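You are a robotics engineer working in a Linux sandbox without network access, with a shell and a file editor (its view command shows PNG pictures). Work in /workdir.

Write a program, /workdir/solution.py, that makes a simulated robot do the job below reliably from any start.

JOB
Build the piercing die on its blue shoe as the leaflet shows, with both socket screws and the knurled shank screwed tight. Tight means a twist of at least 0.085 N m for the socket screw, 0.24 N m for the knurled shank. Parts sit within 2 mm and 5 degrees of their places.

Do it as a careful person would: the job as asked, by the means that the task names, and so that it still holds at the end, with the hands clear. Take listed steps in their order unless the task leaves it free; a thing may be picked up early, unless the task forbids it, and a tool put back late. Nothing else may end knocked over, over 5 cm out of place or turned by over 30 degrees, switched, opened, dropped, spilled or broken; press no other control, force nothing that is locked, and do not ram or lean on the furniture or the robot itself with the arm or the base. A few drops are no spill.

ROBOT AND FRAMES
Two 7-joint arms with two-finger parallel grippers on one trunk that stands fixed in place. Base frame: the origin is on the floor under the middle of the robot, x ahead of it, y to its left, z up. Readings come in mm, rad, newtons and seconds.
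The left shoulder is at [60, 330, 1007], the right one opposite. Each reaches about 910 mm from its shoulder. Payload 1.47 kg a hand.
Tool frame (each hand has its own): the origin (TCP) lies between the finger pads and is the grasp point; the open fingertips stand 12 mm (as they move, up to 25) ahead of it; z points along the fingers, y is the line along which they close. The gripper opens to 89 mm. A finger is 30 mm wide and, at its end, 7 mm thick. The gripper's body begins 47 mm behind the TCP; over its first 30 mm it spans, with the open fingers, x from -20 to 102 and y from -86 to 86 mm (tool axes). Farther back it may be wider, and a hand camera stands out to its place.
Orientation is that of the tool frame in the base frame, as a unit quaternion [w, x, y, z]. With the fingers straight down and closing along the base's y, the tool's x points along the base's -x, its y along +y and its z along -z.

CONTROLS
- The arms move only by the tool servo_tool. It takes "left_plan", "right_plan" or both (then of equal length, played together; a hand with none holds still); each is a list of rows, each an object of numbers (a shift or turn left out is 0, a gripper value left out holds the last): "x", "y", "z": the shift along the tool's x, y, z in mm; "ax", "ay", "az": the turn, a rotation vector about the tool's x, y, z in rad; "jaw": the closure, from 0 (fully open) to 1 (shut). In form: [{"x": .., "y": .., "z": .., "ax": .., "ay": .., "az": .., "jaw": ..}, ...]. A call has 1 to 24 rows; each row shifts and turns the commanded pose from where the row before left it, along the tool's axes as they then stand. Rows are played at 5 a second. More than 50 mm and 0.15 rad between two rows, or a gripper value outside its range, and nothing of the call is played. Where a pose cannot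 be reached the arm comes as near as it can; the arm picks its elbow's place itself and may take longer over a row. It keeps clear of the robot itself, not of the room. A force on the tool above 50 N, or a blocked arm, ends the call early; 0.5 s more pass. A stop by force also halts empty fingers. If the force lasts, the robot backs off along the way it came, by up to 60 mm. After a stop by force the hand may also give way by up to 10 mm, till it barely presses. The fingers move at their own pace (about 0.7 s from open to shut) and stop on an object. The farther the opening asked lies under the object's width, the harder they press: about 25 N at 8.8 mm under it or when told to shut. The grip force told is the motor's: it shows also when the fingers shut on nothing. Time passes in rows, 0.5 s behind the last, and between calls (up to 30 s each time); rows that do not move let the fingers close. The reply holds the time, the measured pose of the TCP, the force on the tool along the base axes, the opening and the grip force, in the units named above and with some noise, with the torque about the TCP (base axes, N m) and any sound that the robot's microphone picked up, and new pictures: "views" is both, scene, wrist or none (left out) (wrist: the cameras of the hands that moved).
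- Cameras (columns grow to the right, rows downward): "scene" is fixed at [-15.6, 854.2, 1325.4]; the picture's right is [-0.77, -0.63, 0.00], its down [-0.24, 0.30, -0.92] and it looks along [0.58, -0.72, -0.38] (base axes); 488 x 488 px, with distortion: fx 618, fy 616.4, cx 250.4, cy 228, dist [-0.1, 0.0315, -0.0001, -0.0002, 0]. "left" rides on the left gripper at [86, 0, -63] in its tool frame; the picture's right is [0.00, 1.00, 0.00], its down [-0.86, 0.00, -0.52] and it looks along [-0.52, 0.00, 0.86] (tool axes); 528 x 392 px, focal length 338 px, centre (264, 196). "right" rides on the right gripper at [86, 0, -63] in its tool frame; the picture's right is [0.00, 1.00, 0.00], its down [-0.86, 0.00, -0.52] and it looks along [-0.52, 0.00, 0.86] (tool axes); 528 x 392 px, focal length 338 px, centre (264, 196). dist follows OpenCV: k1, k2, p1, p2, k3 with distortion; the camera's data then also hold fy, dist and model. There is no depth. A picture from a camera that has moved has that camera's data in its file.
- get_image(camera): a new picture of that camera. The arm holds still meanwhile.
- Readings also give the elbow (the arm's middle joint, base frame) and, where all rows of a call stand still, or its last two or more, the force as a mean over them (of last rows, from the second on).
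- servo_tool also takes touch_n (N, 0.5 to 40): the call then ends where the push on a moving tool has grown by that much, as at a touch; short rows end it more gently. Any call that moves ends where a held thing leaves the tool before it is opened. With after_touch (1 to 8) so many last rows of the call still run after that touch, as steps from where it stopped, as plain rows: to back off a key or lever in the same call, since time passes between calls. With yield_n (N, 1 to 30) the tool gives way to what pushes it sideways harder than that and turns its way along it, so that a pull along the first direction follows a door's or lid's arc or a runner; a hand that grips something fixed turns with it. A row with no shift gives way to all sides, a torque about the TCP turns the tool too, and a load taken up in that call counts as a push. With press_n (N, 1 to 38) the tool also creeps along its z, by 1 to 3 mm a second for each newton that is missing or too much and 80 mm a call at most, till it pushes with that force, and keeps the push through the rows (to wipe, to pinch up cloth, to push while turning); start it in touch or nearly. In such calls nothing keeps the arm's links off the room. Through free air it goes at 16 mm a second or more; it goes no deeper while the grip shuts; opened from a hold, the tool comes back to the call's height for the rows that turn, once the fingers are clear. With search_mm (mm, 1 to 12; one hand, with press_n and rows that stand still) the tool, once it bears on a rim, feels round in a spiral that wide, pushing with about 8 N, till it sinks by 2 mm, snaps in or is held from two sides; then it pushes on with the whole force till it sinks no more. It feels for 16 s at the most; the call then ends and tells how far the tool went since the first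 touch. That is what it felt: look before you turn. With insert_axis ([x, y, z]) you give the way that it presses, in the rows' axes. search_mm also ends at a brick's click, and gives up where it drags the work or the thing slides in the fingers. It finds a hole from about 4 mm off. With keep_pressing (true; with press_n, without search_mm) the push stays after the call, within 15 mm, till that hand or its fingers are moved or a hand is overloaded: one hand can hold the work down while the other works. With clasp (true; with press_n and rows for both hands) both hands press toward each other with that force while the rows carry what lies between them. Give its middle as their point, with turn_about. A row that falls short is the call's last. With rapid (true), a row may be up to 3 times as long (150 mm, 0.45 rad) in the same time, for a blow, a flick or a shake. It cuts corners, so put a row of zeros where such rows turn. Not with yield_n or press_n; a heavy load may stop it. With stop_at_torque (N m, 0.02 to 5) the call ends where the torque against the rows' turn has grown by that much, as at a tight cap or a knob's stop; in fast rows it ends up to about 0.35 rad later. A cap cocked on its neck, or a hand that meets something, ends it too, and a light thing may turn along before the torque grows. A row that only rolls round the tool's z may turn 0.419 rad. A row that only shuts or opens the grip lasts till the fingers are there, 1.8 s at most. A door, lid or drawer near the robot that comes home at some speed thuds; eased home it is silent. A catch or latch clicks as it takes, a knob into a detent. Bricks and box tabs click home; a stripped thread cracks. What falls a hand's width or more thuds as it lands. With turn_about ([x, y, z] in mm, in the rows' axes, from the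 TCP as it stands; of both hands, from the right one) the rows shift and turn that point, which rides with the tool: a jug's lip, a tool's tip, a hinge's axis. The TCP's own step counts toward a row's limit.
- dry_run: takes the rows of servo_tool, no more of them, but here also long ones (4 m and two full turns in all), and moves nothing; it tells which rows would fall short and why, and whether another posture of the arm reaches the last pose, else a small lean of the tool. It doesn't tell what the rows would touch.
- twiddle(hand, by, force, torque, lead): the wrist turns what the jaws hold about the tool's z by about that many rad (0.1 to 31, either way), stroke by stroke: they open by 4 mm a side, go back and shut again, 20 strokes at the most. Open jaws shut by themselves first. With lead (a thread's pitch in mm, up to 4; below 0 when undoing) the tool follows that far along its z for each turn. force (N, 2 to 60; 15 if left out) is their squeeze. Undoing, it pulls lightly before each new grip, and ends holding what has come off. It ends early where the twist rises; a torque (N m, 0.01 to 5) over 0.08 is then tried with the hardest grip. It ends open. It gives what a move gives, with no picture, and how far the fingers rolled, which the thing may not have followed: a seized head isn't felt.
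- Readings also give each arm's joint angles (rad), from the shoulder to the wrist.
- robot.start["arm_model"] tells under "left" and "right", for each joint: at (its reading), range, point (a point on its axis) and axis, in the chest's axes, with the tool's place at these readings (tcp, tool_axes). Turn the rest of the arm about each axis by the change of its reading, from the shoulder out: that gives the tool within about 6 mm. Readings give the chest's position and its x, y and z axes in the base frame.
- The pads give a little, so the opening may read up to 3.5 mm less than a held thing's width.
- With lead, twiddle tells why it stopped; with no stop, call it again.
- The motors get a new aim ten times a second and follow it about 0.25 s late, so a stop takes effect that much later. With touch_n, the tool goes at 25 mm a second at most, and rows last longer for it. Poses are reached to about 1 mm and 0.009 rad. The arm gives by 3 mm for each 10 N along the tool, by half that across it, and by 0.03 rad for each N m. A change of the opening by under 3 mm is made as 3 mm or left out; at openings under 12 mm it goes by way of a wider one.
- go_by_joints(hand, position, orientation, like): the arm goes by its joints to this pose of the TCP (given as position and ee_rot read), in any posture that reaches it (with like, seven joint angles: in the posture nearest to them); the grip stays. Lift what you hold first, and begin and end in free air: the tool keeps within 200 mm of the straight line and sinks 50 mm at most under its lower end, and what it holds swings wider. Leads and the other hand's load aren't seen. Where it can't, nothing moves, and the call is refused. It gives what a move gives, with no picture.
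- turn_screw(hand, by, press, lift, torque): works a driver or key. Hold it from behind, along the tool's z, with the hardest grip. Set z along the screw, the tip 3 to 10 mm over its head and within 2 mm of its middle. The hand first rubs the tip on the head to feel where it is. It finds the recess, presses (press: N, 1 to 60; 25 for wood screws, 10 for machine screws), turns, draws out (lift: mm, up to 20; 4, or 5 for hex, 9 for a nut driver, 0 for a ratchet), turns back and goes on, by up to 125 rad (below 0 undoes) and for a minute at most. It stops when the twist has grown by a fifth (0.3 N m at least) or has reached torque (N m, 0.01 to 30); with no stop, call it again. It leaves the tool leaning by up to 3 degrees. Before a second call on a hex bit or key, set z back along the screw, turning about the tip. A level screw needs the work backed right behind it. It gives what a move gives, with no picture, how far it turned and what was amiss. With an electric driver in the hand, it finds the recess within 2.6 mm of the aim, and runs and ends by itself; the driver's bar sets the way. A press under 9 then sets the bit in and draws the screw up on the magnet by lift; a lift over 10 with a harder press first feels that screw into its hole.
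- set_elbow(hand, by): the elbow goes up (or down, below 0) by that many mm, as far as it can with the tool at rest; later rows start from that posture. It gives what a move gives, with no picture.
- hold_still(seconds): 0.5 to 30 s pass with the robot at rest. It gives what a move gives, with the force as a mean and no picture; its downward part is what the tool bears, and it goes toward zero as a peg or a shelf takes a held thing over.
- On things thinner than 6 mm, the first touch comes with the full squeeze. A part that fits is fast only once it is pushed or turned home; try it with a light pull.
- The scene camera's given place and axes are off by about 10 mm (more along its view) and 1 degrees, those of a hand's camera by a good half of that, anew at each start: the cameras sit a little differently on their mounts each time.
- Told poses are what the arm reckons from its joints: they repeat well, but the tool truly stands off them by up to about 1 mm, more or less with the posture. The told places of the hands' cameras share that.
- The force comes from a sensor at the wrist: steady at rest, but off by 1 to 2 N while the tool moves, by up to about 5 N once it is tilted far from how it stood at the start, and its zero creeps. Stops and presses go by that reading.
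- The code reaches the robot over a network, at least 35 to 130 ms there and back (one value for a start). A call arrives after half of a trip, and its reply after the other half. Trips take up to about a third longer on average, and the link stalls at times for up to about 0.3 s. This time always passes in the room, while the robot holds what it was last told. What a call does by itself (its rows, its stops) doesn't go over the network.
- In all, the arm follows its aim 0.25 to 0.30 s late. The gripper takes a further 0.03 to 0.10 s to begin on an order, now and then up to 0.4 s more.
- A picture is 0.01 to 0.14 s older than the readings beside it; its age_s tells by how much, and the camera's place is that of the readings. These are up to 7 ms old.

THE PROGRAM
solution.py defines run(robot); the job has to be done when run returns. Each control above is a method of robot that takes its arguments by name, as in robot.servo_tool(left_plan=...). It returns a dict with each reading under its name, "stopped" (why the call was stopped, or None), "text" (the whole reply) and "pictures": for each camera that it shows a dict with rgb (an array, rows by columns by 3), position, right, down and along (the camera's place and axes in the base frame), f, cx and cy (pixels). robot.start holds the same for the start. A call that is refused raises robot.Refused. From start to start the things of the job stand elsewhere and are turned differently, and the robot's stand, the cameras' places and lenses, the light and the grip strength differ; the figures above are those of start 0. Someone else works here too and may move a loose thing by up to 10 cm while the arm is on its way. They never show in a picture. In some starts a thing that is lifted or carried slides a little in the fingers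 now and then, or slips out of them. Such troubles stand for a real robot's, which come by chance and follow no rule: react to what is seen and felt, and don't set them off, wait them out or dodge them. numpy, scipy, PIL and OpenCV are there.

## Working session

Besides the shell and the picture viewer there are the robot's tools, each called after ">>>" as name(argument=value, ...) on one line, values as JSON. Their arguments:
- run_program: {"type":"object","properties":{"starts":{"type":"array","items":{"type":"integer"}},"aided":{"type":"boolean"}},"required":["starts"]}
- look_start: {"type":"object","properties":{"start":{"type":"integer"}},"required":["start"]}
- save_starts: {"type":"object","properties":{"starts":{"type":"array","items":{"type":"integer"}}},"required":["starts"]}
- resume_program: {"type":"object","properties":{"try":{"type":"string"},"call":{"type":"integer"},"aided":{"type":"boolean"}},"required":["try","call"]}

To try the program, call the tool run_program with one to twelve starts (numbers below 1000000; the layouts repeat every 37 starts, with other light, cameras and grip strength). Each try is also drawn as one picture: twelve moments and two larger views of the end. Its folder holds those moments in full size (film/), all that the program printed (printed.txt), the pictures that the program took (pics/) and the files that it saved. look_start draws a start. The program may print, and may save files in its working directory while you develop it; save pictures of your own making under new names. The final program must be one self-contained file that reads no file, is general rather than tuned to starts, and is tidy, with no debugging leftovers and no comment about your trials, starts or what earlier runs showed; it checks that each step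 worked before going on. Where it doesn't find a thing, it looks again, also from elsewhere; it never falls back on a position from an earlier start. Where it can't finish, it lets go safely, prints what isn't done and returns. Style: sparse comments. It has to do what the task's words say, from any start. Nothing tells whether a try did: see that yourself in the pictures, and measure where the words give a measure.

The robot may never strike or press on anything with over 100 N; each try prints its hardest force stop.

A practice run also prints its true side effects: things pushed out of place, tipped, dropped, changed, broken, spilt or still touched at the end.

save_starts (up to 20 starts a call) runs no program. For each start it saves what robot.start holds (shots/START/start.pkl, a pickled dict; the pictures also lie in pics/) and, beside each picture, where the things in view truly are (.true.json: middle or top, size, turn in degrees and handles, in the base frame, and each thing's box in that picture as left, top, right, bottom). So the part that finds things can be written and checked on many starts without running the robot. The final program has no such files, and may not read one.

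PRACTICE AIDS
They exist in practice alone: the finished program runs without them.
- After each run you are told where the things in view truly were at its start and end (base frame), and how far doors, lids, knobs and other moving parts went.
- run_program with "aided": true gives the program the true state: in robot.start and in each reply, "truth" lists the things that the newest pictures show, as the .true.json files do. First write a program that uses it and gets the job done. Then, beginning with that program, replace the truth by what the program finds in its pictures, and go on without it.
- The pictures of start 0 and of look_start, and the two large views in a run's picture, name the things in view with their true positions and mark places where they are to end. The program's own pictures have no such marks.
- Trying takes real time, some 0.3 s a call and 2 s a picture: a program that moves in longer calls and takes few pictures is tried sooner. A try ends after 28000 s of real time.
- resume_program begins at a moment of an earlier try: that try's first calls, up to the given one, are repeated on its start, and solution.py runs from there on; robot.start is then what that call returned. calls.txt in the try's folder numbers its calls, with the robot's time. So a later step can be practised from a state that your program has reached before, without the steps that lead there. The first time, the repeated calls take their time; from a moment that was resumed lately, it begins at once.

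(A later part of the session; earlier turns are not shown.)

```bash
cd /workdir; cat dev/src/30_arm.py dev/src/40_bench.py
```

```text
# ---------------------------------------------------------------- arms

OPEN = 88.8


def floats(values):
    return [float(v) for v in values]


def heading_of(R):
    return bearing(np.cross(UP, R[:, 1]))


def hand_hang(R, width):
    """How far the hand hangs below the TCP; the fingertips' corners are rounded."""
    centres, halves = hand_boxes(width)
    lows = centres @ R[2] - halves @ abs(R[2])
    lows[:2] += 2.5 * (abs(R[2, 0]) + abs(R[2, 2]) - math.hypot(R[2, 0], R[2, 2]))
    return -lows.min()


class Chain:
    """An arm's joints. Foretells how the servo, which moves them as little as it can, will follow a path."""

    def __init__(self, start, side):
        model, chest = start["arm_model"][side], np.array(start["chest position"])
        self.zero, self.limits = np.array(model["at"]), np.array(model["range"])
        self.points, self.axes = chest + model["point"], unit(np.array(model["axis"]))
        self.tcp, self.R = chest + model["tcp"], rot(rotvec(np.transpose(model["tool_axes"])))

    def step(self, joints, p, R, wish=np.zeros(7)):
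        """Joints that lie nearer to the pose and follow the wish where they are free to, and the miss so far."""
        turn, shift, points, axes = np.eye(3), np.zeros(3), [], []
        for point, axis, own in zip(self.points, self.axes, rot(self.axes * (joints - self.zero)[:, None])):
            points.append(turn @ point + shift)
            axes.append(turn @ axis)
            turn = turn @ own
            shift = points[-1] - turn @ point
        tcp = turn @ self.tcp + shift
        jacobian = np.hstack([np.cross(axes, tcp - points) / 300, axes]).T
        miss = np.append((p - tcp) / 300, rotvec(R @ self.R.T @ turn.T))
        change = wish + jacobian.T @ np.linalg.solve(jacobian @ jacobian.T + 1e-4 * np.eye(6), miss - jacobian @ wish)
        return joints + change / max(1.0, 3 * abs(change).max()), np.linalg.norm(miss)

    def allows(self, joints, miss):
        return miss < 0.008 and (joints > self.limits[:, 0] + 0.1).all() and (joints < self.limits[:, 1] - 0.1).all()

    def track(self, joints, poses):
        """The joints at the end of a path, or None if it cannot be followed."""
        for (p0, R0), (p1, R1) in zip(poses, poses[1:]):
            turn = rotvec(R0.T @ R1)
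            for t in np.linspace(0, 1, int(np.linalg.norm(p1 - p0) / 20 + np.linalg.norm(turn) / 0.1) + 2)[1:]:
                for _ in range(4):
                    joints, miss = self.step(joints, p0 + (p1 - p0) * t, R0 @ rot(turn * t))
                    if miss < 0.004:
                        break
                if not self.allows(joints, miss):
                    return None
        return joints


class Arm:
    """Moves one arm by absolute poses. `p` and `R` follow the commanded pose, `held` is in the tool frame."""

    def __init__(self, robot, side):
        self.robot, self.side = robot, side
        self.sign = 1 if side == "left" else -1
        self.chain = Chain(robot.start, side)
        self.shoulder = self.chain.points[0]
        self.mount = np.zeros(6)
        self.reply = robot.start
        self.p, self.R = self.pose()
        self.readings = 1
        self.held = None
        self.held_width = 0.0
        self.dropped = None
        self.parked = False

    def read(self, name):
        return np.array(self.reply[f"{self.side}_{name}"], float)

    def pose(self):
        w, x, y, z = self.read("ee_rot")
        return self.read("position"), Rotation.from_quat([x, y, z, w]).as_matrix()

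    @property
    def width(self):
        return float(self.read("width"))

    def load(self, pose=None):
        """The held part in the base frame."""
        p, R = pose or self.pose()
        return self.held.moved(p + R @ self.held.p, R @ self.held.R)

    def hold(self, part):
        p, R = self.pose()
        self.held = part.moved(R.T @ (part.p - p), R.T @ part.R)
        self.held_width = self.width

    def stopped_by(self, words):
        return words in str(self.reply["stopped"])

    def check_grip(self):
        if self.held and (self.stopped_by("left the tool") or self.width < 0.6 * self.held_width):
            self.dropped, self.held = self.load(), None
            raise Trouble(f"the {self.dropped.kind} slipped out of the fingers")

    def radial(self, p):
        return bearing(np.subtract(p, self.shoulder))

    def roll(self, p, R):
        """How far the camera is turned away from the far side, in degrees."""
        return wrap(heading_of(R) - self.radial(p))

    def natural(self, p, R):
        """The joints at a pose with the elbow up and the wrist least twisted, or None if there are none."""
        joints = np.radians([-self.sign * self.radial(p), 25, 0, 105, 0, 45, self.sign * self.roll(p, R)])
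        for k in range(36):
            joints, miss = self.chain.step(joints, p, R, joints * [0, 0, -0.3, 0, -0.3, 0, 0] * (k < 30))
        return joints if self.chain.allows(joints, miss) else None

    def can_follow(self, items, posture=None):
        """Whether the arm will get along a path, and end near the posture if one is given."""
        poses = [(self.p, self.R)] + [item for item in items if isinstance(item, tuple)]
        joints = self.chain.track(self.read("joint angles"), poses)
        return joints is not None and (posture is None or abs(joints - posture)[[2, 4]].max() < 0.9)

    def within_reach(self, p, R, spare):
        """The point, drawn toward the shoulder as far as it takes."""
        p = np.array(p, float)
        for _ in range(80):
            if self.spare_reach(p, R) < spare:
                p[:2] += 5 * unit(self.shoulder - p)[:2]
        return p

    def wrist(self, p, R):
        """The tool's axis level with the wrist, and the wrist's place when the arm is stretched."""
        centre = p - 246.8 * R[:, 2]
        toward = self.shoulder - centre
        return centre, centre + 76 * unit(toward - (toward @ R[:, 2]) * R[:, 2])

    def spare_reach(self, p, R):
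        return 648.8 - np.linalg.norm(self.shoulder - self.wrist(p, R)[1])

    def clearance(self, p, R, width, points):
        """Distance from the hand and the forearm to the nearest of the points that rise above the fingertips."""
        centres, halves = hand_boxes(width)
        points = points[points[:, 2] > p[2] - hand_hang(R, width) - 0.3]
        local = (points - p) @ R
        local = local[(abs(local[:, 0] - 25) < 115) & (abs(local[:, 1]) < 115) & (local[:, 2] < 50)]
        gap = 25.0
        if len(local):
            gap = np.sqrt((np.maximum(abs(local[:, None] - centres) - halves, 0) ** 2).sum(2).min())
        centre, wrist = self.wrist(p, R)
        tall = points[points[:, 2] > wrist[2] - 80]
        for a, b in ((centre, wrist), (wrist, self.shoulder)) if len(tall) else ():
            t = np.clip((tall - a) @ (b - a) / ((b - a) @ (b - a)), 0, 1)
            gap = min(gap, np.linalg.norm(tall - a - t[:, None] * (b - a), axis=1).min() - 52)
        return min(gap, 25.0)

    def hull(self, p, R, width):
        """Points on the hand, its wrist and its load."""
        centres, halves = hand_boxes(width)
        local = (centres[:, None] + np.vstack([CORNERS, CORNERS * [1, 0, 1]]) * halves[:, None]).reshape(-1, 3)
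        points = [local @ R.T + p, circle(*(self.wrist(p, R)[1] - 50 * UP), 40, 30)[:, :3]]
        return np.vstack(points + ([self.load((p, R)).cloud()] if self.held else []))

    def sweep(self, p, R):
        """Poses from the present one to the goal, turning the way that does not wind up the wrist."""
        first, last = (self.radial(q) for q in (self.p, p))
        start, end = first + self.roll(self.p, self.R), last + self.roll(p, R)
        lean = spin(-start) @ self.R
        turn = rotvec(lean.T @ spin(-end) @ R)
        n = math.ceil(max(np.linalg.norm(p - self.p) / (32 if self.held else 45),
                          (math.radians(abs(end - start)) + np.linalg.norm(turn)) / 0.135, 1))
        return [(self.p + (p - self.p) * t, spin(start + (end - start) * t) @ lean @ rot(turn * t))
                for t in np.linspace(0, 1, n + 1)]

    def rows_to(self, p, R, step, turn_step):
        turn = rotvec(self.R.T @ R)
        n = max(1, math.ceil(max(np.linalg.norm(p - self.p) / step, np.linalg.norm(turn) / turn_step)))
        rows = [dict(zip(("x", "y", "z", "ax", "ay", "az"),
                         floats([*((self.R @ rot(turn * i / n)).T @ (p - self.p) / n), *(turn / n)])))
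                for i in range(n)]
        self.p, self.R = np.array(p, float), R
        return rows

    def follow(self, *items, step=46.0, settle=1, look=False, free=True, **options):
        """Plays poses (p, R), openings (a number) and plain rows. Returns whether it got to the end."""
        rows = []
        for item in items:
            if isinstance(item, tuple):
                rows += self.rows_to(np.array(item[0], float), item[1], step, 0.4 if "rapid" in options else 0.14)
            else:
                rows.append(item if isinstance(item, dict) else {"jaw": float(np.clip(1 - item / OPEN, 0, 1))})
        rows += [{}] * settle
        self.parked = False
        for first in range(0, len(rows), 24):
            views = {"views": "wrist"} if look and first + 24 >= len(rows) else {}
            self.reply = self.robot.servo_tool(**{self.side + "_plan": rows[first:first + 24]}, **views, **options)
            short = self.reply["stopped"] or "out of reach" in self.reply["text"]
            if short or "press_n" in options:
                self.resync()
            self.check_grip()
            if short:
                return False
        if free and settle:
            self.readings = min(self.readings + 1, 6)
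            p, R = self.pose()
            self.p = self.p + (p - self.p) / self.readings
            self.R = self.R @ rot(rotvec(self.R.T @ R) / self.readings)
        return True

    def resync(self):
        self.p, self.R = self.pose()
        self.readings = 0

    def go(self, *items, **options):
        if not self.follow(*items, **options):
            raise Trouble(f"the {self.side} arm was stopped on its way")

    def rise(self, by, *items, **options):
        self.go((self.p + UP * by, self.R), *items, **options)

    def approach(self, p, R, point, *first, tolerance=0.45):
        """Goes to a pose and corrects until a point that rides with the tool (given in its frame) is there."""
        self.go(*first, (p, R), step=20)
        for _ in range(3):
            now_p, now_R = self.pose()
            error = (p + R @ point - now_p - now_R @ point) * [1, 1, 0]
            if np.linalg.norm(error) < tolerance:
                break
            self.go((self.p + 0.8 * error, self.R), free=False)

    def let_go(self, opening):
        self.held = None
        self.go(opening, {}, free=False)

    def view(self):
        picture = (self.reply.get("pictures") or {}).get(self.side)
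        if picture is None:
            picture = self.robot.get_image(camera=self.side)["pictures"][self.side]
        return View(picture, self.read("position"), self.width, self.mount)

    def swing(self, p, R, posture):
        """Goes to a pose by the joints. Returns whether that could be done."""
        x, y, z, w = Rotation.from_matrix(R).as_quat()
        try:
            self.reply = self.robot.go_by_joints(hand=self.side, position=floats(p), orientation=floats([w, x, y, z]),
                                                 like=floats(posture))
        except self.robot.Refused as refusal:
            log("refused", refusal)
            return False
        self.parked = False
        self.resync()
        self.check_grip()
        return True


# ---------------------------------------------------------------- the bench

# What stands in the two racks: kind, place on the rack, height of the underside over the bench.
RACKS = {
    "left": [("pillar", -40, 30, 6), ("pillar", 40, 30, 6), ("dowel", -45, -30, 6), ("dowel", 0, -30, 6),
             ("shank", 45, -30, 7.5)],
    "right": [("punch", -45, -30, 6), ("punch", 0, -30, 6), ("screw", 45, -30, 6), ("screw", 45, 30, 6),
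              ("tube", -30, 30, 22), ("key", -30, 30, 6)],
}
REST_HEIGHT = 13.0
ON_BENCH = [("die block", 0, 1), ("stripper", 0, 1), ("punch plate", REST_HEIGHT, 1),
            ("backing plate", REST_HEIGHT, 1), ("spring", 0, 2), ("bush", 0, 2)]
REVERSIBLE = ("dowel", "pillar", "spring", "bush")
FLAT = [3, 3, 0, 0, 0, 0.05]
UPRIGHT = [3, 3, 0, 0, 0, 0]
NEUTRAL = [0.0, 0.3, 0.0, 1.9, 0.0, 0.8, 0.0]


class Bench:
    """Knows where things are, and moves the arms among them."""

    def __init__(self, robot):
        self.robot = robot
        self.left, self.right = self.arms = Arm(robot, "left"), Arm(robot, "right")
        self.z = 740.0
        self.shoe = None
        self.racks, self.rests = {}, {}
        self.loose, self.built = [], []
        self.aim = None
        self.mat = None
        self.headroom = 12.0

    def things(self, *except_for):
        everything = [self.shoe, *self.built, *self.racks.values(), *self.rests.values(), *self.loose]
        return [part for part in everything if part and not any(part is e for e in except_for)]

    def cloud(self, *except_for):
        return np.vstack([part.cloud() for part in self.things(*except_for)])

    def nearer_arm(self, p):
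        return max(self.arms, key=lambda arm: -np.linalg.norm(p - arm.shoulder))

    def way(self, arm, p, R, width=None):
        """Poses that lead up, across and down to the goal, just high enough to clear everything."""
        relief = Relief(self.things(), self.z + (52 if self.racks else 120), 19)
        poses, needs = arm.sweep(np.array(p, float), R), []
        for pose in poses:
            hull = np.vstack([arm.hull(*pose, opening) for opening in {arm.width, width or arm.width}])
            needs.append(pose[0][2] + (relief.height(hull) - hull[:, 2]).max() + self.headroom)
        needs = maximum_filter1d(needs, 3)
        heights = np.minimum(np.maximum.accumulate(needs), np.maximum.accumulate(needs[::-1])[::-1])
        across = [(arm.within_reach([q[0], q[1], max(q[2], height)], turn, 2), turn)
                  for (q, turn), height in zip(poses, heights)]
        return ([across[0], {}] * bool(arm.p[2] < heights[0] - 1) + [width] * (width is not None) + across[1:]
                + [{}, poses[-1]] * bool(np.linalg.norm(across[-1][0] - p) > 0.01))

    def aloft(self, arm, p, R, spare):
        """A point near p from which the arm can swing freely."""
        tallest = max([part.cloud()[:, 2].max() for part in self.things()] + [self.z + 120])
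        hang = p[2] - arm.hull(p, R, arm.width)[:, 2].min()
        return arm.within_reach([p[0], p[1], max(p[2], tallest + 60 + hang)], R, spare)

    def untwist(self, arm, p, R):
        """Swings the arm, high over the bench, to a posture from which it gets to the pose at ease."""
        ways = [self.way(arm, self.aloft(arm, arm.p, arm.R, spare), arm.R) for spare in (20, 70, 120, 170)]
        arm.follow(*next((way for way in ways if arm.can_follow(way)), ways[-1]), step=33)
        via, posture = self.aloft(arm, p, R, 20), arm.natural(p, R)
        if posture is not None:
            posture = arm.chain.track(posture, [(p, R), (via, R)])
        log("untwist", arm.side, arm.read("joint angles"), "->", posture)
        if not arm.swing(via, R, NEUTRAL if posture is None else posture):
            arm.swing([520, 300 * arm.sign, 1020], pointing(0, 20), NEUTRAL)

    def move(self, arm, p, R, width=None, look=False):
        """Takes the hand to a pose over whatever is in between."""
        p = np.array(p, float)
        for attempt in range(3):
            way = self.way(arm, p, R, width)
            if attempt or not arm.can_follow(way, arm.natural(p, R)):
                self.untwist(arm, p, R)
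                way = self.way(arm, p, R, width)
            if arm.follow(*way, step=33 if arm.held else 46, look=look):
                return
            if arm.reply["stopped"]:
                self.headroom = min(self.headroom + 15, 42)
        raise Trouble(f"the {arm.side} arm cannot get there")

    def travel(self, arm, p, R, width=None, look=False):
        self.park(self.right if arm is self.left else self.left)
        self.move(arm, p, R, width, look)

    def park(self, arm):
        if not arm.parked:
            self.move(arm, [540, 410 * arm.sign, 980], pointing(0, 15))
            arm.parked = True

    def glance(self, arm, x, y, height=280, heading=0, tilt=28):
        R = pointing(heading, tilt)
        self.travel(arm, arm.within_reach([x, y, self.z + height], R, 6), R, None if arm.held else OPEN, look=True)
        return arm.view()

    def overview(self, wide=False):
        """Pictures of the whole working area from both hands."""
        places = [(600, 250, 280, 28), (760, 180, 230, 36), (590, 50, 260, 28)]
        if wide:
            places = [(580, 400, 240, 28), (740, 400, 220, 36), (760, 200, 210, 36), (730, 30, 210, 36),
                      (560, 40, 220, 25), (560, 220, 220, 25)]
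        return [self.glance(arm, x, y * arm.sign - 45, height, 0, tilt)
                for arm in self.arms for x, y, height, tilt in places]

    def look_round(self, point):
        """Three pictures of a place from different sides."""
        arm = self.nearer_arm(point)
        heading = arm.radial(point)
        return [self.glance(arm, *(point + spin(heading) @ [ahead, aside, 0])[:2], height, heading, tilt)
                for ahead, aside, height, tilt in ((-50, 70, 160, 33), (-125, 0, 150, 45), (-50, -70, 160, 33))]

    def find(self, kind, views, z, count=1, known=()):
        """Up to `count` upright parts of that kind, other than the known ones."""
        found = []
        for guess in scan(kind, views, z, 3 * count + 6):
            if guess.score < 0.25 or any(k.contains(guess.middle, 2) or k.contains(guess.top, 2) for k in known):
                continue
            part = fit(guess, views, FLAT if guess.shape.slabs else UPRIGHT, others=known)
            if part.score > 0.45 and tint_suits(part, views, self.mat):
                found.append((guess.score + part.score, part))
        chosen = []
        for _, part in sorted(found, key=lambda pair: -pair[0]):
            if len(chosen) < count and not any(c.contains(part.middle, 5) for c in chosen):
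                chosen.append(part)
        return chosen

    def calibrate(self, arm, guess):
        views = []
        x, y = guess.p[:2]
        for dx, dy, height, heading, tilt in ((-30, 30, 175, -25, 30), (-30, 40, 165, -65, 30),
                                              (-50, 10, 160, 10, 18), (-25, 15, 165, -10, 40)):
            views.append(self.glance(arm, x + dx, y + dy * arm.sign, height, heading * arm.sign, tilt))
        start = max((scan("shoe", views[:1], self.z + dz, 1)[0] for dz in (-12, 0, 12)),
                    key=lambda part: part.score - (np.linalg.norm(part.p[:2] - guess.p[:2]) > 30))
        shoe = calibrate(start, views, arm.mount)
        log("calibrate", arm.side, shoe.p, round(shoe.score, 2), arm.mount)
        if shoe.score < 0.6:
            raise Trouble(f"the {arm.side} camera could not be calibrated on the shoe")
        return shoe

    def take_stock(self, views):
        """Adds what the views show and is not yet known. Returns whether everything is known."""
        for rack in self.find("rack", views, self.z, 2 - len(self.racks), self.things()):
            side = "left" if rack.p[1] > self.shoe.p[1] else "right"
            self.racks[side] = rack
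            self.loose += [Part(kind, rack.at(u, v, z), rack.R) for kind, u, v, z in RACKS[side]]
        complete = len(self.racks) == 2
        for kind, z, count in ON_BENCH:
            count -= sum(part.kind == kind for part in self.loose)
            found = self.find(kind, views, self.z + z, count, self.things()) if count else []
            self.loose += found
            complete &= len(found) == count
            if z and found:
                self.rests[kind] = Part("rest", found[0].p - UP * z, found[0].R)
        return complete

    def survey(self):
        for arm in self.arms:
            arm.parked = arm.swing([540, 330 * arm.sign, 1020], pointing(0, 20), NEUTRAL)
        views = self.overview()
        self.mat = bench_colour(views)
        guesses = [part for view in (views[2], views[5]) for dz in (-15, 0, 15)
                   for part in scan("shoe", [view], self.z + dz, 2) if tint_suits(part, [view], self.mat)]
        if not guesses:
            raise Trouble("the shoe was not found")
        guess = max(guesses, key=lambda part: part.score)
        a, b = self.calibrate(self.right, guess), self.calibrate(self.left, guess)
        self.shoe = Part("shoe", (a.p + b.p) / 2, spin(a.yaw + wrap(b.yaw - a.yaw, 180) / 2))
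        self.z = self.shoe.p[2]
        if not self.take_stock(views):
            self.take_stock(self.overview(wide=True))

    def sockets(self, kind):
        """The empty holes into which a part of that kind can drop."""
        places = [Part(kind, rack.at(u, v, z), rack.R) for side, rack in self.racks.items()
                  for other, u, v, z in RACKS[side] if other == kind]
        places += [self.aim] if self.aim and self.aim.kind == kind else []
        return [place for place in places if all(np.linalg.norm(place.p - part.p) > 5 for part in self.loose)]

    def spot(self, kind, views, near, reach):
        """The part of that kind, in any pose, that best suits the views within reach of a point."""
        known = self.things()
        for socket in self.sockets(kind):
            part = fit(socket, views, [1, 1, 1, 0, 0, 0], (3, 2, 1.5), known)
            log("  socket", part.p - socket.p, round(part.score, 2))
            if part.score > 0.55 and np.linalg.norm(part.p - socket.p) < 3 + 3 * (kind in ("screw", "shank")):
                return part.moved([*part.p[:2], socket.p[2]])
        if SHAPES[kind].slabs:
            guesses = [guess for z in (0, 9, 22, 37) for guess in scan(kind, views, self.z + z, 3)]
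        else:
            low, high = np.maximum(near[:2] - reach, [470, -660]), np.minimum(near[:2] + reach, [915, 600])
            guesses = hunt(kind, views, known, Relief(known, self.z), low, high)
        found = []
        for guess in guesses:
            if np.linalg.norm((guess.middle - near)[:2]) > 1.5 * reach:
                continue
            part, turn = guess, 0.1 * bool(guess.shape.slabs)
            for reaches in ((6, 4, 3), (2.5, 1.5, 1.5))[not turn:]:
                part = fit(part, views, [3, 3, 3, 0.1, 0.1, turn], reaches, known, part.R)
            inside = any(other.kind != "rest" and other.contains(part.middle, -2) for other in known)
            if not inside and part.score > 0.35 and tint_suits(part, views, self.mat):
                found.append((guess.score + part.score, part))
            log("  guess", kind, part.middle, part.axis, round(guess.score, 2), round(part.score, 2), inside, tint_suits(part, views, self.mat))
        for view in views: log("spot", kind, view, *[part for _, part in sorted(found, key=lambda pair: -pair[0])[:1]], *known)
        if not found:
            return None
        part = max(found, key=lambda pair: pair[0])[1]
        if kind in REVERSIBLE and part.axis[2] < 0:
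            part = part.flipped()
        if part.lean < (2 if part.shape.slabs else 7) and abs(part.p[2] - self.z) < 2.5:
            part = part.moved([*part.middle[:2], self.z], spin(part.yaw))
            part = fit(part, views, FLAT if part.shape.slabs else UPRIGHT, others=known)
        return part

    def search(self, kind, near):
        """Finds a part that is not where it was: first near that place, then all over the bench."""
        part = self.spot(kind, self.look_round(near), near, 130)
        if part is None:
            part = self.spot(kind, self.overview(wide=True), self.shoe.p, 700)
        if part and np.linalg.norm((part.middle - near)[:2]) > 60:
            part = self.spot(kind, self.look_round(part.middle), part.middle, 50)
        if part is None:
            raise Trouble(f"the {kind} was not found")
        log("found", kind, part.middle, part.axis, round(part.yaw, 1), truth(kind))
        self.loose.insert(0, part)
        return part

    def forget(self, part):
        self.loose = [other for other in self.loose if other is not part]
```

```bash
cd /workdir; cat dev/src/50_job.py
```

```text
# ---------------------------------------------------------------- taking and putting

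class Grip:
    """How a kind of part is held: its width between the fingers; when it stands, how deep they go below its top
    and the tilts to choose from; when it lies, how far from its top they meet it."""

    def __init__(self, width, depth, tilts, lying=None):
        self.width, self.depth, self.tilts, self.lying = width, depth, tilts, lying


GRIPS = {
    "dowel": Grip(8, 21, (25, 32, 40), 6),
    "die block": Grip(48, 12.5, (10, 18, 25, 32)),
    "bush": Grip(16, 8, (8, 14, 20, 28), 2),
    "stripper": Grip(48, 10, (10, 18, 25, 32)),
    "screw": Grip(10, 10, (12, 20, 28, 35), 4),
    "pillar": Grip(18, 40, (25, 32, 40), 42),
    "spring": Grip(26.5, 26, (40, 32, 25), 18),
    "punch plate": Grip(46, 8.7, (26, 32)),
    "punch": Grip(14, 9, (12, 20, 28, 35), 3),
    "backing plate": Grip(46, 6.8, (20, 26, 14)),
    "shank": Grip(25, 26, (25, 32), 12),
}


def grasp_from_top(shape, width, tilt, depth, cross=None):
    """The tool's pose in a part's frame: the axis leaves the fingertips `cross` off their middle,
    and they end `depth` below the top."""
    R, tip = pointing(0, tilt), fingertip(width)
    p = -R @ [-min(9.0, tilt / 2) if cross is None else cross, 0, tip]
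    p[2] = shape.height - depth - (R @ [-12.5, 0, tip - 2.5])[2] + 2.5
    return p, R


def grasp_from_side(shape, width, tilt, beyond, below_top):
    """The tool's pose in a part's frame: the fingertips reach `beyond` the axis and meet it `below_top`."""
    R, tip = pointing(0, tilt), fingertip(width)
    p = np.array([beyond - 2.5 - (R @ [12.5, 0, tip - 2.5])[0], 0, 0])
    heights = np.arange(-60, 40, 0.25)
    axis = (heights[:, None] * UP - p) @ R
    p[2] = shape.height - below_top - heights[(abs(axis[:, 0]) < 15) & (axis[:, 2] < tip) & (axis[:, 2] > -15)].mean()
    return p, R


def grasps(part):
    """Yields a cost, the tool's pose in the part's frame, and the part turned in each way that looks the same."""
    grip = GRIPS[part.kind]
    if part.shape.slabs or part.lean < 30:
        turned = [part.moved(R=part.R @ spin(k)) for k in range(0, 360, 180 if part.shape.slabs else 15)]
        for k, tilt in enumerate(grip.tilts):
            yield 0.7 * k, grasp_from_top(part.shape, grip.width, tilt, grip.depth), turned
        return
    ends = [part, part.flipped()] if part.kind in REVERSIBLE else [part]
    ends = [end.moved(R=aligned(end.axis, -UP)) for end in ends]
    for tilt in (36, 30, 55, 62, 45, 75, 90):
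        for cost, beyond in ((0, grip.width / 2 + 4), (1, grip.width / 2 - 0.9)):
            p, R = grasp_from_side(part.shape, grip.width, tilt, min(beyond, 12), grip.lying)
            for roll in (0, 180):
                yield cost, (p, R @ spin(roll)), ends


class Place:
    """Where a part is to go. It may be turned by any of `turns`, first meets something `entry` above its place,
    and may be let go up to `drop` above it, so that the fingers keep off the surface at height `floor`."""

    def __init__(self, part, turns, floor, entry, drop):
        self.part, self.turns, self.floor, self.entry, self.drop = part, turns, floor, entry, drop


class Hands(Bench):
    def merit(self, arm, p, R, width, points):
        """Rates a pose by its room and its spare reach, also at the height of travel."""
        reach = min(arm.spare_reach(p, R), arm.spare_reach([p[0], p[1], max(p[2] + 30, self.z + 175)], R) + 4)
        wrist = arm.wrist(p, R)[1]
        if (reach < 3 or abs(arm.roll(p, R)) > 150 or p[2] - hand_hang(R, width) < self.z + 0.3
                or min(p[1] * arm.sign, wrist[1] * arm.sign) < -270 or wrist[2] < self.z + 62):
            return min(reach, 0) - 20
        return min(reach / 2, arm.clearance(p, R, width, points) - 0.5, 10) - abs(arm.roll(p, R)) / 120 + 1

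    def seat(self, part):
        built = [self.shoe, *self.built]
        floor = float(Relief([other for other in built if other.shape.slabs], self.z).height(part.p))
        entry = float(Relief(built, self.z).height(np.vstack([part.cloud(), part.p])).max() - part.p[2])
        return Place(part, range(0, 360, 180 if part.shape.slabs else 15), floor, entry, max(entry - 5, 1))

    def free_places(self, part):
        """Places on the bare bench at which a part can be taken anew."""
        relief = Relief(self.things(part), self.z)
        points = np.array([[x, y, self.z] for x in range(560, 680, 20) for y in range(-480, 400, 20)], float)
        for arm in self.arms:
            cost = (np.linalg.norm(points - part.p, axis=1) + np.linalg.norm(points - arm.shoulder, axis=1)) / 15
            p = points[np.argmax(np.minimum(relief.room(points), 70 + part.shape.radius) - cost)]
            if part.shape.slabs or part.kind in ("bush", "spring"):
                yield Place(Part(part.kind, p), range(0, 360, 15), self.z, 0, 12)
            for aside in () if part.shape.slabs else (-35, 0, 35):
                axis = spin(arm.radial(p) + aside) @ [-1, 0, 0]
                bottom = p + UP * part.shape.radius - axis * part.shape.height / 2
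                yield Place(Part(part.kind, bottom, aligned(axis, -UP)), (0,), self.z, 0, 10)

    def taking(self, arm, part, grasp, turned, points):
        width = GRIPS[part.kind].width + 6
        return max(((self.merit(arm, one.at(*grasp[0]), one.R @ grasp[1], width, points), one) for one in turned),
                   key=lambda option: option[0])

    def putting(self, arm, held, place, points):
        """The merit and the tool's pose for putting a held part in its place, and how early it has to be let go."""
        width, options = GRIPS[held.kind].width + 7, []
        for k in place.turns:
            R = spin(k) @ place.part.R @ held.R.T
            p = place.part.p - R @ held.p
            early = max(0.0, place.floor + 1.1 + hand_hang(R, width - 7) - p[2])
            merit = self.merit(arm, p + UP * early, R, width, points) if early <= place.drop else -30
            if arm.held and np.linalg.norm(rotvec(arm.R.T @ R)) < 0.13:
                merit += 1.5
            options.append((merit - early / 8, p, R, early))
        return max(options, key=lambda option: option[0])

    def plan(self, part, places):
        """The best way to take a part and put it in one of the places: arm, grasp, turned part and place."""
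        points = self.cloud(part)
        best = (0, None)
        for cost, grasp, turned in grasps(part):
            held = Part(part.kind, -grasp[1].T @ grasp[0], grasp[1].T)
            for arm in self.arms:
                take, one = self.taking(arm, part, grasp, turned, points)
                for place in places if take > 0 else ():
                    put = self.putting(arm, held, place, points)[0]
                    merit = min(take, put) + 0.1 * (take + put) + 3 - cost + 0.3 * (not arm.parked)
                    if place.entry == 0 and place.part.lean < 1:
                        merit += 8
                    if put > -1 and merit > best[0] and arm.natural(one.at(*grasp[0]), one.R @ grasp[1]) is not None:
                        best = (merit, (arm, grasp, one, place), round(take, 1), round(put, 1))
        log("plan", part.kind, *([best[1][0].side, round(math.degrees(math.acos(-best[1][1][1][2, 2]))), round(heading_of(best[1][2].R @ best[1][1][1])), *best[2:]] if best[1] else ["none"]))
        return best[1]

    def take(self, arm, part, grasp, turned):
        """Looks at a part from close by and picks it up. Returns whether that worked."""
        grip, others = GRIPS[part.kind], self.things(part)
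        standing = part.lean < 30
        clear = grip.depth if standing else grip.width + 4
        self.travel(arm, turned.at(*grasp[0]) + UP * (clear + (40 if part.shape.slabs else 22)), turned.R @ grasp[1],
                    max(grip.width + 22, 34), look=True)
        view, seen = arm.view(), turned
        sigma = FLAT if part.shape.slabs else UPRIGHT if standing else [0.3, 0.3, 0, 0, 0, 0.01]
        for reaches in ((9, 6, 4), (3, 2, 1.5, 1.5))[not standing:]:
            seen = fit(seen, [view], sigma, reaches, others)
        log("seen", part.kind, seen.p - turned.p, round(wrap(seen.yaw - turned.yaw), 2), "score", round(seen.score, 2), view, seen)
        if seen.score < (0.35 if standing else 0.15):
            return False
        p, R = seen.at(*grasp[0]), seen.R @ grasp[1]
        slack = 12 if arm.clearance(p, R, grip.width + 12, self.cloud(part)) > 3 else 6
        arm.approach(p + UP * (clear + 3), R, np.zeros(3), grip.width + slack, tolerance=slack / 8)
        if arm.follow(([*arm.p[:2], p[2]], arm.R), step=8, touch_n=7) or arm.p[2] < p[2] + 2:
            arm.go(0, {}, free=False)
            log("shut", arm.width, arm.read("grasp_force"), arm.read("ft_force"), arm.pose()[0] - p)
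            if abs(arm.width - grip.width) < 2.5:
                arm.hold(seen)
                arm.held.p[1], arm.held.R = 0, grasp[1].T
                self.forget(part)
                arm.go((arm.p + (seen.axis if standing else UP) * 24, arm.R), step=8, settle=0)
                return True
            arm.let_go(max(arm.width + 6, grip.width + slack))
        return False

    def check_hold(self, arm, view):
        """Corrects the held part's pose for any sliding in the fingers."""
        p, R = arm.pose()
        axes = aligned(UP, np.cross(UP, R[:, 1]))
        load = seen = arm.load()
        tips = load.kind != "bush"
        for slide, reaches in ((5, (9, 6, 4, 3)), (1, (2, 1.5, 1.5))):
            seen = fit(seen, [view], [0.3 * tips, 0, slide, 0, 0.04 * tips, 0], reaches, axes=axes,
                       pivot=p + R @ [-5, 0, 17])
        log("inhand", axes.T @ (seen.p - load.p), np.degrees(rotvec(axes.T @ seen.R @ load.R.T @ axes))[1], round(seen.score, 2), view, seen)
        if seen.score > 0.4:
            arm.hold(seen)

    def check_die(self, arm, view):
        """Moves the die, with all that belongs to it, to where this hand's camera sees it."""
        hidden = self.loose + ([arm.load()] if arm.held else [])
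        for reaches in ((5, 3, 2, 1.5, 1.5), (16, 12, 8, 5, 3, 2, 1.5)):
            shoe = fit(self.shoe, [view], [2, 2, 1, 0, 0, 0.01], reaches, hidden, riders=self.built)
            log("die", shoe.p - self.shoe.p, round(shoe.yaw - self.shoe.yaw, 2), "score", round(shoe.score, 2), view, shoe)
            if shoe.score > 0.55:
                old, turn = self.shoe.p, shoe.R @ self.shoe.R.T
                for part in {self.shoe, self.aim, *self.built}:
                    part.p, part.R = np.array([*shoe.p[:2], old[2]]) + turn @ (part.p - old), turn @ part.R
                return

    def set_down(self, arm, place):
        """Puts the held part on the bare bench."""
        _, p, R, early = self.putting(arm, arm.held, place, self.cloud())
        self.travel(arm, p + UP * (early + 14), R)
        arm.follow((p + UP * (early or -1), R), step=5, touch_n=5, free=False)
        arm.dropped = arm.load()
        arm.let_go(arm.width + 12)
        arm.rise(40, step=15)

    def insert(self, arm, place, proud=0.0):
        """Lowers the held part into its seat, where it may stay `proud`, and lets go.

        Returns how far it was left to drop.
        """
        seat, points = place.part, self.cloud()
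        _, p, R, _ = self.putting(arm, arm.held, place, points)
        self.travel(arm, p + UP * (place.entry + 22), R, look=True)
        view = arm.view()
        self.check_hold(arm, view)
        self.check_die(arm, view)
        merit, p, R, early = self.putting(arm, arm.held, place, points)
        if merit < -5:
            raise Trouble(f"the {seat.kind} is held badly")
        arm.approach(p + UP * (place.entry + 3), R, arm.held.p)
        log("above", arm.load().p - seat.p, "entry", round(place.entry, 1), "early", round(early, 1))
        lowest = arm.p - UP * (place.entry + 3 - (early if early > 1 else -3))
        arm.follow((lowest, arm.R), step=6, touch_n=9, free=False)
        log("down", arm.load().p - seat.p, arm.read("ft_force"))
        allowed = seat.p[2] + max(early, proud) + 2.5
        if arm.load().p[2] > allowed:
            arm.follow({}, {}, press_n=14, search_mm=4, insert_axis=floats(-arm.R[2]), settle=0)
            log("search", arm.load().p - seat.p, arm.read("ft_force"))
        if arm.load().p[2] > allowed:
            arm.rise(seat.p[2] + place.entry + 8 - arm.load().p[2], step=10)
            raise Trouble(f"the {seat.kind} does not go in")
        left = arm.load().p[2] - seat.p[2]
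        arm.let_go(arm.width + 7)
        return left

    def press_home(self, arm, seat, above):
        """Pushes a part down with the shut fingertips. Returns how far its top then stands proud."""
        R = pointing(heading_of(arm.R), max(12.0, math.degrees(math.acos(-arm.R[2, 2]))))
        p = seat.top + UP * 2.5 - R @ [-12.5, 0, fingertip(0) - 2.5]
        arm.go((np.array([*arm.p[:2], p[2] + above + 5]), arm.R), 0, (p + UP * (above + 5), R), {}, step=15)
        arm.follow((arm.p - UP * (above + 10), arm.R), step=4, touch_n=7, free=False)
        log("pressed", arm.pose()[0] - p, arm.read("ft_force"))
        if arm.pose()[0][2] > p[2] + 1.5:
            arm.follow({}, {}, press_n=14, search_mm=2, insert_axis=floats(-arm.R[2]), settle=0)
            log("wiggled", arm.pose()[0] - p, arm.read("ft_force"))
        return arm.pose()[0][2] - p[2]

    def sits(self, arm, seat):
        """Backs away and looks whether a part stands in its seat."""
        arm.rise(max(seat.top[2] + 18 + hand_hang(arm.R, arm.width) - arm.p[2], 5), step=15, settle=0)
        arm.go(max(GRIPS[seat.kind].width + 22, 44), look=True)
        view = arm.view()
        seen = fit(seat, [view], [0.5, 0.5, 3, 0, 0, 0], (6, 4, 2.5, 1.5), self.things())
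        log("sits", seen.p - seat.p, round(seen.score, 2), truth(seat.kind), view, seen)
        return seen.score > 0.25

    def stroke_range(self, arm, part, grasp, points):
        """How far to either side of the radial a hand can swing round a part, in degrees."""
        half = 0
        while half < 90:
            for heading in arm.radial(part.p) + np.array([-1, 1]) * (half + 7.5):
                p, R = part.p + spin(heading) @ grasp[0], spin(heading) @ grasp[1]
                if (arm.spare_reach(p + UP * 40, R) < 3
                        or arm.clearance(p, R, GRIPS[part.kind].width + 7, points) < 1):
                    return half
            half += 7.5
        return half

    def tighten(self, part, depth, tilts, torque):
        """Screws a part down with the fingers until three strokes in a row end at the torque."""
        width, points = GRIPS[part.kind].width, self.cloud(part)
        options = [(self.stroke_range(arm, part, grasp, points), arm, grasp) for arm in self.arms
                   for grasp in (grasp_from_top(part.shape, width, tilt, depth, -0.6 * tilt) for tilt in tilts)]
        half, arm, grasp = max(options, key=lambda option: option[0])
        log("strokes", arm.side, half, round(math.degrees(math.acos(-grasp[1][2, 2]))))
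        if half < 15:
            raise Trouble(f"there is no room to turn the {part.kind}")

        def arc(first, last, step, lift=0.0):
            turns = [spin(arm.radial(part.p) + a) for a in np.linspace(first, last, int(abs(last - first) / step) + 2)]
            return [(part.p + turn @ grasp[0] + UP * lift, turn @ grasp[1]) for turn in turns]

        self.travel(arm, *arc(0, 0, 1, depth + 26)[0], width + 24, look=True)
        self.check_die(arm, arm.view())
        arm.go(width + 8, *arc(0, half, 7.5, depth + 16), settle=0)
        if not arm.follow(arc(half, half, 1)[0], step=8, touch_n=7):
            raise Trouble(f"the fingers met something beside the {part.kind}")
        stops = 0
        for _ in range(int(10 * 180 / half) + 3):
            pace = {} if stops else {"rapid": True}
            arm.follow(0, *arc(half, -half, 7.6 if stops else 15)[1:], free=False, settle=0, stop_at_torque=torque,
                       **pace)
            log("stroke", arm.width, arm.read("ft_force"), round(wrap(heading_of(arm.R) - arm.radial(part.p))), truth(part.kind))
            if not arm.stopped_by("left the tool") and abs(arm.width - width) > 2.5:
                arm.let_go(width + 8)
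                raise Trouble(f"the {part.kind} is not between the fingers")
            stops = stops + 1 if arm.stopped_by("torque grew") else 0
            if stops == 3:
                dev_torque(arm, arc, half, width, torque, part.kind)
                arm.let_go(width + 7)
                arm.rise(depth + 15, step=15, settle=0)
                return
            arm.go(width + 7, {}, *arc(wrap(heading_of(arm.R) - arm.radial(part.p)), half, 20)[1:], rapid=True)
        raise Trouble(f"the {part.kind} does not get tight")
```

```bash
cd /workdir; cat dev/src/60_tow.py dev/src/70_job.py; cat dev/t12.py; cat dev/mock.py
```

```text
# ---------------------------------------------------------------- the long plates

HOLE, PLATE_END, BAR = 85.0, 105.0, 63.0


def hook_pose(point, heading):
    """The pose at which the shut fingertips' corner hangs in the pillar hole that opens at the point."""
    R = pointing(heading, 45)
    return point - UP * 6.4 - R @ [-15, 0, fingertip(0)], R


def underside(bar, u):
    """The height of a plate's underside at u along it, while the rest's outer bar is at `bar` along it."""
    return REST_HEIGHT * (PLATE_END - u) / (PLATE_END - bar) if bar > -PLATE_END else 0.0


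class Towing(Hands):
    """The long plates lie beyond the reach of a grasp, so they are first drawn to the free bench beside the racks
    with a fingertip in a pillar hole. `end` is 1 for the outer hole and -1 for the inner one, which pushes."""

    def bar(self, plate):
        """Where along the plate the outer bar of its rest is."""
        rest = self.rests.get(plate.kind)
        if rest is None or plate.middle[2] - plate.shape.height / 2 < self.z + 2.5:
            return -2 * PLATE_END
        return BAR + (rest.p - plate.p)[:2] @ unit(plate.R[:2, 0])

    def trails(self, plate, end):
        """Yields paths of the hole, each with the plate's directions along it for two ways of trailing."""
        side = np.sign(plate.R[1, 0])
        s = np.arange(0, 430 if end > 0 else 150, 10.0)
        shapes = (product((-45, -28, -14, 0, 10, 20, 32), (50, 110, 170, 230), (0, 30, 60)) if end > 0
                  else product((-8, 0, 8), [999], [0]))
        for veer, run, bend in shapes:
            angles = np.radians(plate.yaw + side * ((bend + veer) * np.clip((s - run) / 90, 0, 1) - veer))
            steps = 10 * np.stack([np.cos(angles), np.sin(angles), 0 * s], 1)
            path = plate.at(HOLE * end, 0, 0) * [1, 1, 0] + np.cumsum(steps, 0) - steps[0]
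            along = [np.tile(unit(plate.R[:, 0] * [1, 1, 0]), (2, 1))]
            for step in steps[1:]:
                along.append(unit(along[-1] * [[130], [190]] + end * step))
            yield path, np.array(along)

    def best_drag(self, arm, plate, source, end):
        """The margin, the poses of the hook and the plate's last pose for the best way to drag it."""
        rest = self.rests.get(plate.kind)
        relief, points = Relief(self.things(source, rest), self.z), self.cloud(source)
        outline = rectangle(210, 46, 0, 3, 8)[:, :3]
        first_bar, back, options = self.bar(plate), max(925, plate.cloud()[:, 0].max() + 12), []
        for path, along in self.trails(plate, end):
            middles = path[:, None] - end * HOLE * along
            rim = (middles[:, :, None] + along[:, :, None] * outline[:, :1]
                   + np.cross(UP, along)[:, :, None] * outline[:, 1:2])
            room = np.min([relief.room(rim), back - rim[..., 0], 610 - abs(rim[..., 1] - self.shoe.p[1])], (0, 2, 3))
            room = np.minimum.accumulate(np.maximum(room, 10 - 5 * np.arange(len(path))))
            bars = first_bar - np.cumsum([0, *(np.diff(middles[:, 0], axis=0) * along[1:, 0]).sum(1)])
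            for n in range(3, len(path), 3 if end > 0 else 2):
                if room[n] > 1 and (bars[n] < -135 if end > 0 else bars[n] > -88 and abs(bars[n]) > 12):
                    last = plate.moved(middles[n].mean(0) + UP * self.z, spin(bearing(along[n].sum(0))))
                    if end < 0:
                        last.p[2] += underside(min(bars[n], 0), 0)
                        last.R = last.R @ rot([0, (bars[n] < 0) * REST_HEIGHT / (PLATE_END - bars[n]), 0])
                    margin = min(room[n], 10)
                    if end > 0:
                        margin = min(margin, max(self.taking(arm, last, grasp, turned, points)[0] - cost
                                                 for cost, grasp, turned in grasps(last)))
                    bonus = min(room[n], 25) / 8 - n / 12 - 1.5 * np.linalg.norm(unit(path[1] - path[0]) - along[0, 0])
                    options.append((margin, bonus, path[:n + 1], bars[:n + 1], last))
        best = (-np.inf, -np.inf, None, None)
        for margin, bonus, path, bars, last in sorted(options, key=lambda option: -option[0] - option[1])[:24]:
            if margin + bonus <= best[0] + best[1] or best[0] > 9:
                break
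            # The hook tips the plate off the bar before it would tip by itself.
            tipped = np.clip(((38 if end > 0 else -10) - bars) / 25, 0, 1)
            heights = [REST_HEIGHT + share * (underside(min(bar, 13), HOLE * end) - REST_HEIGHT)
                       for bar, share in zip(bars, tipped)]
            holes = path + UP * (self.z + plate.shape.height + np.array(heights))[:, None]
            holes[0] = plate.at(HOLE * end, 0, plate.shape.height)
            ways = [[hook_pose(hole, arm.radial(holes[0]) + aside) for hole in holes] for aside in range(-60, 61, 12)]
            hand, poses = max(((min(self.merit(arm, *pose, 0, points) for pose in way[::3] + way[-1:]), way)
                               for way in ways), key=lambda option: option[0])
            margin = min(margin, hand)
            if end < 0 and margin > 0 and margin + bonus > best[0] + best[1]:
                margin = min(margin, self.best_drag(arm, last, source, 1)[0])
            if margin + bonus > best[0] + best[1]:
                best = (margin, bonus, poses, last)
        return best[0], best[2], best[3]

    def tow(self, plate):
        """Drags a plate once toward where it can be grasped, and finds it again."""
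        arm = self.nearer_arm(plate.p)
        outward = plate if plate.R[1, 0] * arm.sign > 0 else plate.moved(R=plate.R @ spin(180))
        end, (margin, poses, last) = 1, self.best_drag(arm, outward, plate, 1)
        if margin < 7:
            push = self.best_drag(arm, outward, plate, -1)
            if push[0] > margin + 1:
                end, (margin, poses, last) = -1, push
        if margin < 0:
            raise Trouble(f"the {plate.kind} cannot be brought within reach")
        log("tow", plate.kind, end, round(margin, 1), len(poses), round(heading_of(poses[0][1])), last.p, round(last.yaw))
        p, R = poses[0]
        self.travel(arm, p + UP * 55, R, OPEN, look=True)
        view, seen = arm.view(), outward
        for reaches in ((9, 6, 4), (3, 2, 1.5, 1.5)):
            seen = fit(seen, [view], FLAT, reaches, self.things(plate))
        shift = seen.at(HOLE * end, 0, 0) - outward.at(HOLE * end, 0, 0)
        log("hole", shift, round(seen.score, 2), view, seen)
        near = plate.middle
        if seen.score > 0.35:
            arm.go(0, {}, {}, (p + shift + UP * 13, R), step=20)
            arm.follow((p + shift - UP * 5, R), step=3, touch_n=4, free=False)
            log("hooked", arm.pose()[0] - p - shift, arm.read("ft_force"))
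            if arm.pose()[0][2] < p[2] + 3.5:
                shift = arm.pose()[0] - p
                done = arm.follow(*[(q + shift, R) for q, _ in poses[1:]], touch_n=20, free=False)
                log("dragged", done, arm.pose()[0] - poses[-1][0], arm.read("ft_force"))
                near = last.middle + (arm.p - poses[-1][0]) * [1, 1, 0]
            arm.rise(30, step=8)
        self.forget(plate)
        return self.search(plate.kind, near)

    def bring_within_reach(self, kind):
        plate = self.locate(kind)
        for _ in range(5):
            points = self.cloud(plate)
            if max(self.taking(arm, plate, grasp, turned, points)[0]
                   for arm in self.arms for _, grasp, turned in grasps(plate)) > 2:
                return plate
            plate = self.tow(plate)
        raise Trouble(f"the {kind} cannot be brought within reach")

    def locate(self, kind):
        """A loose part of that kind."""
        for arm in self.arms:
            if arm.dropped:
                part, arm.dropped = arm.dropped, None
                self.search(part.kind, part.middle)
        return next((part for part in self.loose if part.kind == kind), None) or self.search(kind, self.shoe.top)


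# ---------------------------------------------------------------- the job

# The leaflet's steps: kind, and each seat as a place on the shoe and a height over its underside.
STEPS = [
    ("dowel", [(-46, -12, 6), (46, 12, 6)]),
    ("die block", [(0, 0, 22)]),
    ("bush", [(-19, 0, 22), (19, 0, 22)]),
    ("stripper", [(0, 0, 37)]),
    ("screw", [(-46, 12, 17), (46, -12, 17)]),
    ("pillar", [(-85, 0, 6), (85, 0, 6)]),
    ("spring", [(-85, 0, 22), (85, 0, 22)]),
    ("punch plate", [(0, 0, 72)]),
    ("punch", [(-19, 0, 44), (19, 0, 44)]),
    ("backing plate", [(0, 0, 82)]),
    ("shank", [(0, 0, 75)]),
]
# Threaded parts: how proud they stand at first, the fingers' depth and tilts, and the torque in N m.
THREADS = {"screw": (4.5, 4.9, (10, 14), 0.13), "shank": (7.5, 22, (3, 7, 12), 0.34)}
LONG_PLATES = ("punch plate", "backing plate")


class Job(Towing):
    def fetch(self, place):
        """Gets a part for the place into a hand; one that lies awkwardly is first put down elsewhere."""
        kind = place.part.kind
        for _ in range(6):
            part = self.bring_within_reach(kind) if kind in LONG_PLATES else self.locate(kind)
            if np.linalg.norm(part.p - place.part.p) < 3 and part.lean < 3:
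                self.forget(part)
                return None
            plan = self.plan(part, [place]) or self.plan(part, list(self.free_places(part)))
            if plan is None:
                raise Trouble(f"there is no room to take the {kind}")
            arm, grasp, turned, goal = plan
            if not self.take(arm, part, grasp, turned):
                self.forget(part)
                self.search(kind, part.middle)
            elif goal is place:
                return arm
            else:
                self.set_down(arm, goal)
        raise Trouble(f"the {kind} could not be taken")

    def install(self, seat):
        dev_save(self)
        self.aim, place = seat, self.seat(seat)
        proud = THREADS.get(seat.kind, [0.0])[0]
        for _ in range(4):
            try:
                arm = next((arm for arm in self.arms if arm.held), None) or self.fetch(place)
                if arm:
                    left = self.insert(arm, place, proud)
                    if seat.kind in ("bush", "punch"):
                        self.press_home(arm, seat, left)
                    self.sits(arm, seat)
                self.built.append(seat)
                return
            except Trouble as trouble:
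                log("TROUBLE", trouble)
                last = trouble
        raise last

    def build(self):
        if not dev_load(self):
            self.survey()
            if dev(self): return
            self.bring_within_reach("backing plate")
        for kind, seats in STEPS:
            if sum(p.kind == kind for p in self.built) == len(seats): continue
            for local in seats[sum(p.kind == kind for p in self.built):]:
                self.install(Part(kind, self.shoe.at(*local), self.shoe.R))
            for part in self.built[-len(seats):] if kind in THREADS else ():
                self.tighten(part, *THREADS[kind][1:])


def run(robot):
    job = Job(robot)
    try:
        job.build()
    except Trouble as trouble:
        print("Not done:", trouble)
    for arm in job.arms:
        job.park(arm)
import mock, core, time
from mock import *
G=core.__dict__
MSG=[]
def _log(*a):
    if a[0] in('plan','strokes','TROUBLE','tow','untwist') and VERB: print('  ',*[x for x in a if not isinstance(x,(Part,View))])
    if a[0]=='plan' and len(a)>5 and min(a[-2:])<4: MSG.append(f'{a[1]} {a[-2]:.0f} {a[-1]:.0f}')
G['log']=_log
def _fit(part,*a,**k):
    r=part.moved(); r.score=0.8; return r
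G['fit']=_fit
class Bot:
    def __init__(s,J):
        s.q={}; s.sw=0; s.J=J; s.t=0; s.n=0; s.pose={}; s.w={'left':88.8,'right':88.8}; s.str=0
        for a in J.arms:
            s.pose[a.side]=(np.array([540,410.*a.sign,980]),pointing(0,15)); a.robot=s; s.q[a.side]=a.natural(*s.pose[a.side])
        for a in J.arms: a.reply=s.reply(); a.resync(); a.parked=True
    def reply(s,stopped=None):
        r={'stopped':stopped,'text':'','t':s.t}
        for k,(p,R) in s.pose.items():
            x,y,z,w=Rotation.from_matrix(R).as_quat()
            r.update({k+'_joint angles':s.q[k],k+'_position':p,k+'_ee_rot':[w,x,y,z],k+'_width':s.w[k],k+'_ft_force':[0,0,0],k+'_torque':[0,0,1.0*bool(stopped)],k+'_grasp_force':0})
        return r
    def servo_tool(s,left_plan=None,right_plan=None,**o):
        side='left' if left_plan else 'right'; rows=left_plan or right_plan; assert 1<=len(rows)<=24
        arm=getattr(s.J,side); p,R=s.pose[side]; s.n+=1; s.t+=0.65; k=3 if o.get('rapid') else 1
        fr=sys._getframe(1); names=[]
        while fr: names.append(fr.f_code.co_name); fr=fr.f_back
        pts=s.J.cloud() if 'travel' in names or 'park' in names else None
        for row in rows:
            d=np.array([row.get(c,0) for c in('x','y','z')]); t=np.array([row.get(c,0) for c in('ax','ay','az')])
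            assert np.linalg.norm(d)<=50*k and np.linalg.norm(t)<=0.15*k,row
            q=arm.chain.track(s.q[side],[(p,R),(p+R@d,R@rot(t))])
            if q is None:
                MSG.append(f'SHORT {s.kind} {names[2:5]}'); s.pose[side]=(p,R); r=s.reply(); r['text']='out of reach'; return r
            s.q[side]=q
            p=p+R@d; R=R@rot(t); s.t+=max(0.2,np.linalg.norm(d)/25 if 'touch_n' in o else 0)
            if 'jaw' in row:
                s.w[side]=88.8*(1-row['jaw']); s.t+=0.3
                if row['jaw']==1 and('take' in names or 'tighten' in names): s.w[side]=GRIPS[s.kind].width
            if arm.spare_reach(p,R)<0: MSG.append(f'reach {s.kind} {names[2:4]} {arm.spare_reach(p,R):.0f}')
            if abs(arm.roll(p,R))>165: MSG.append(f'roll {s.kind}')
            if pts is not None and np.linalg.norm((R@d)[:2])>1:
                c=arm.clearance(p,R,s.w[side],pts)
                if c<8: MSG.append(f'clear {s.kind} {c:.0f}')
        s.pose[side]=(p,R); stop=None
        if 'stop_at_torque' in o:
            s.str+=1
            if s.str%14 in(0,12,13): stop='torque grew'
        if 'tow' in names and o.get('touch_n')==4: s.pose[side]=(p+UP*5,R); stop='touch'
        return s.reply(stop)
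def _gbj(s,hand,position,orientation,like):
    arm=getattr(s.J,hand); w,x,y,z=orientation; R=Rotation.from_quat([x,y,z,w]).as_matrix(); q=np.array(like); p=np.array(position)
    for _ in range(40): q,m=arm.chain.step(q,p,R)
    if m>0.005: MSG.append('swing miss')
    s.q[hand]=q; s.pose[hand]=(p,R); s.t+=3; s.n+=1; s.sw+=1; return s.reply()
Bot.go_by_joints=_gbj
Arm.view=lambda s:None
def _search(s,kind,near):
    s.look_round(near); s.loose.insert(0,s.next); return s.next
Bench.search=_search
_bd=Towing.best_drag
_tow=Towing.tow
def tow(s,plate):
    arm=s.nearer_arm(plate.p); outward = plate if plate.R[1, 0] * arm.sign > 0 else plate.moved(R=plate.R @ spin(180))
    m,_,last=s.best_drag(arm,outward,plate,1)
    if m<7:
        push=s.best_drag(arm,outward,plate,-1)
        if push[0]>m+1: last=push[2]
    s.next=last; return _tow(s,plate)
Towing.tow=tow
Job.survey=lambda s:None
_inst=Job.install
def inst(s,seat): s.robot.kind=seat.kind; _inst(s,seat)
Job.install=inst
if __name__=='__main__':
  S=eval(sys.argv[1]); VERB=len(S)==1
  for s in S:
    J=job(s); B=J.robot=Bot(J); B.kind='tow'; MSG.clear(); t=time.time()
    for k,n in(('spring',2),('bush',2)):
        while sum(p.kind==k for p in J.loose)<n: J.loose.append(Part(k,[540+30*len(J.loose)%90,-420+(k=='bush')*40,740])); MSG.append('added')
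    if not any(p.kind=='shank' for p in J.loose): print('?')
    try: J.build()
    except Trouble as e: MSG.append('FAIL '+str(e))
    print(s,'t=%.0f n=%d sw=%d cpu %.0f'%(B.t,B.n,B.sw,time.time()-t),list(dict.fromkeys(MSG))[:9],flush=True)
from core import *
from lay import things, racks
import pickle
NAMES={'die block':'die block','stripper bridge':'stripper','punch plate':'punch plate','backing plate':'backing plate','die spring':'spring','die bush':'bush'}
class R0:
    start=pickle.load(open('/workdir/shots/0/start.pkl','rb'))
def job(s):
    J=Job(R0); D=things(s); K=racks(D)
    J.shoe=Part('shoe',[710,-50,740],spin(-90))
    for side,k in(('left','L'),('right','R')):
        r=Part('rack',[*K[k][:2],740],spin(K[k][2])); J.racks[side]=r
        J.loose+=[Part(kind,r.at(u,v,z),r.R) for kind,u,v,z in RACKS[side]]
    for n,k in NAMES.items():
        for p in D.get(n,[]):
            z=13 if 'plate' in k else 0
            J.loose.append(Part(k,[p[0],p[1],740+z],spin(p[2])))
            if z: J.rests[k]=Part('rest',[p[0],p[1],740],spin(p[2]))
    return J
```

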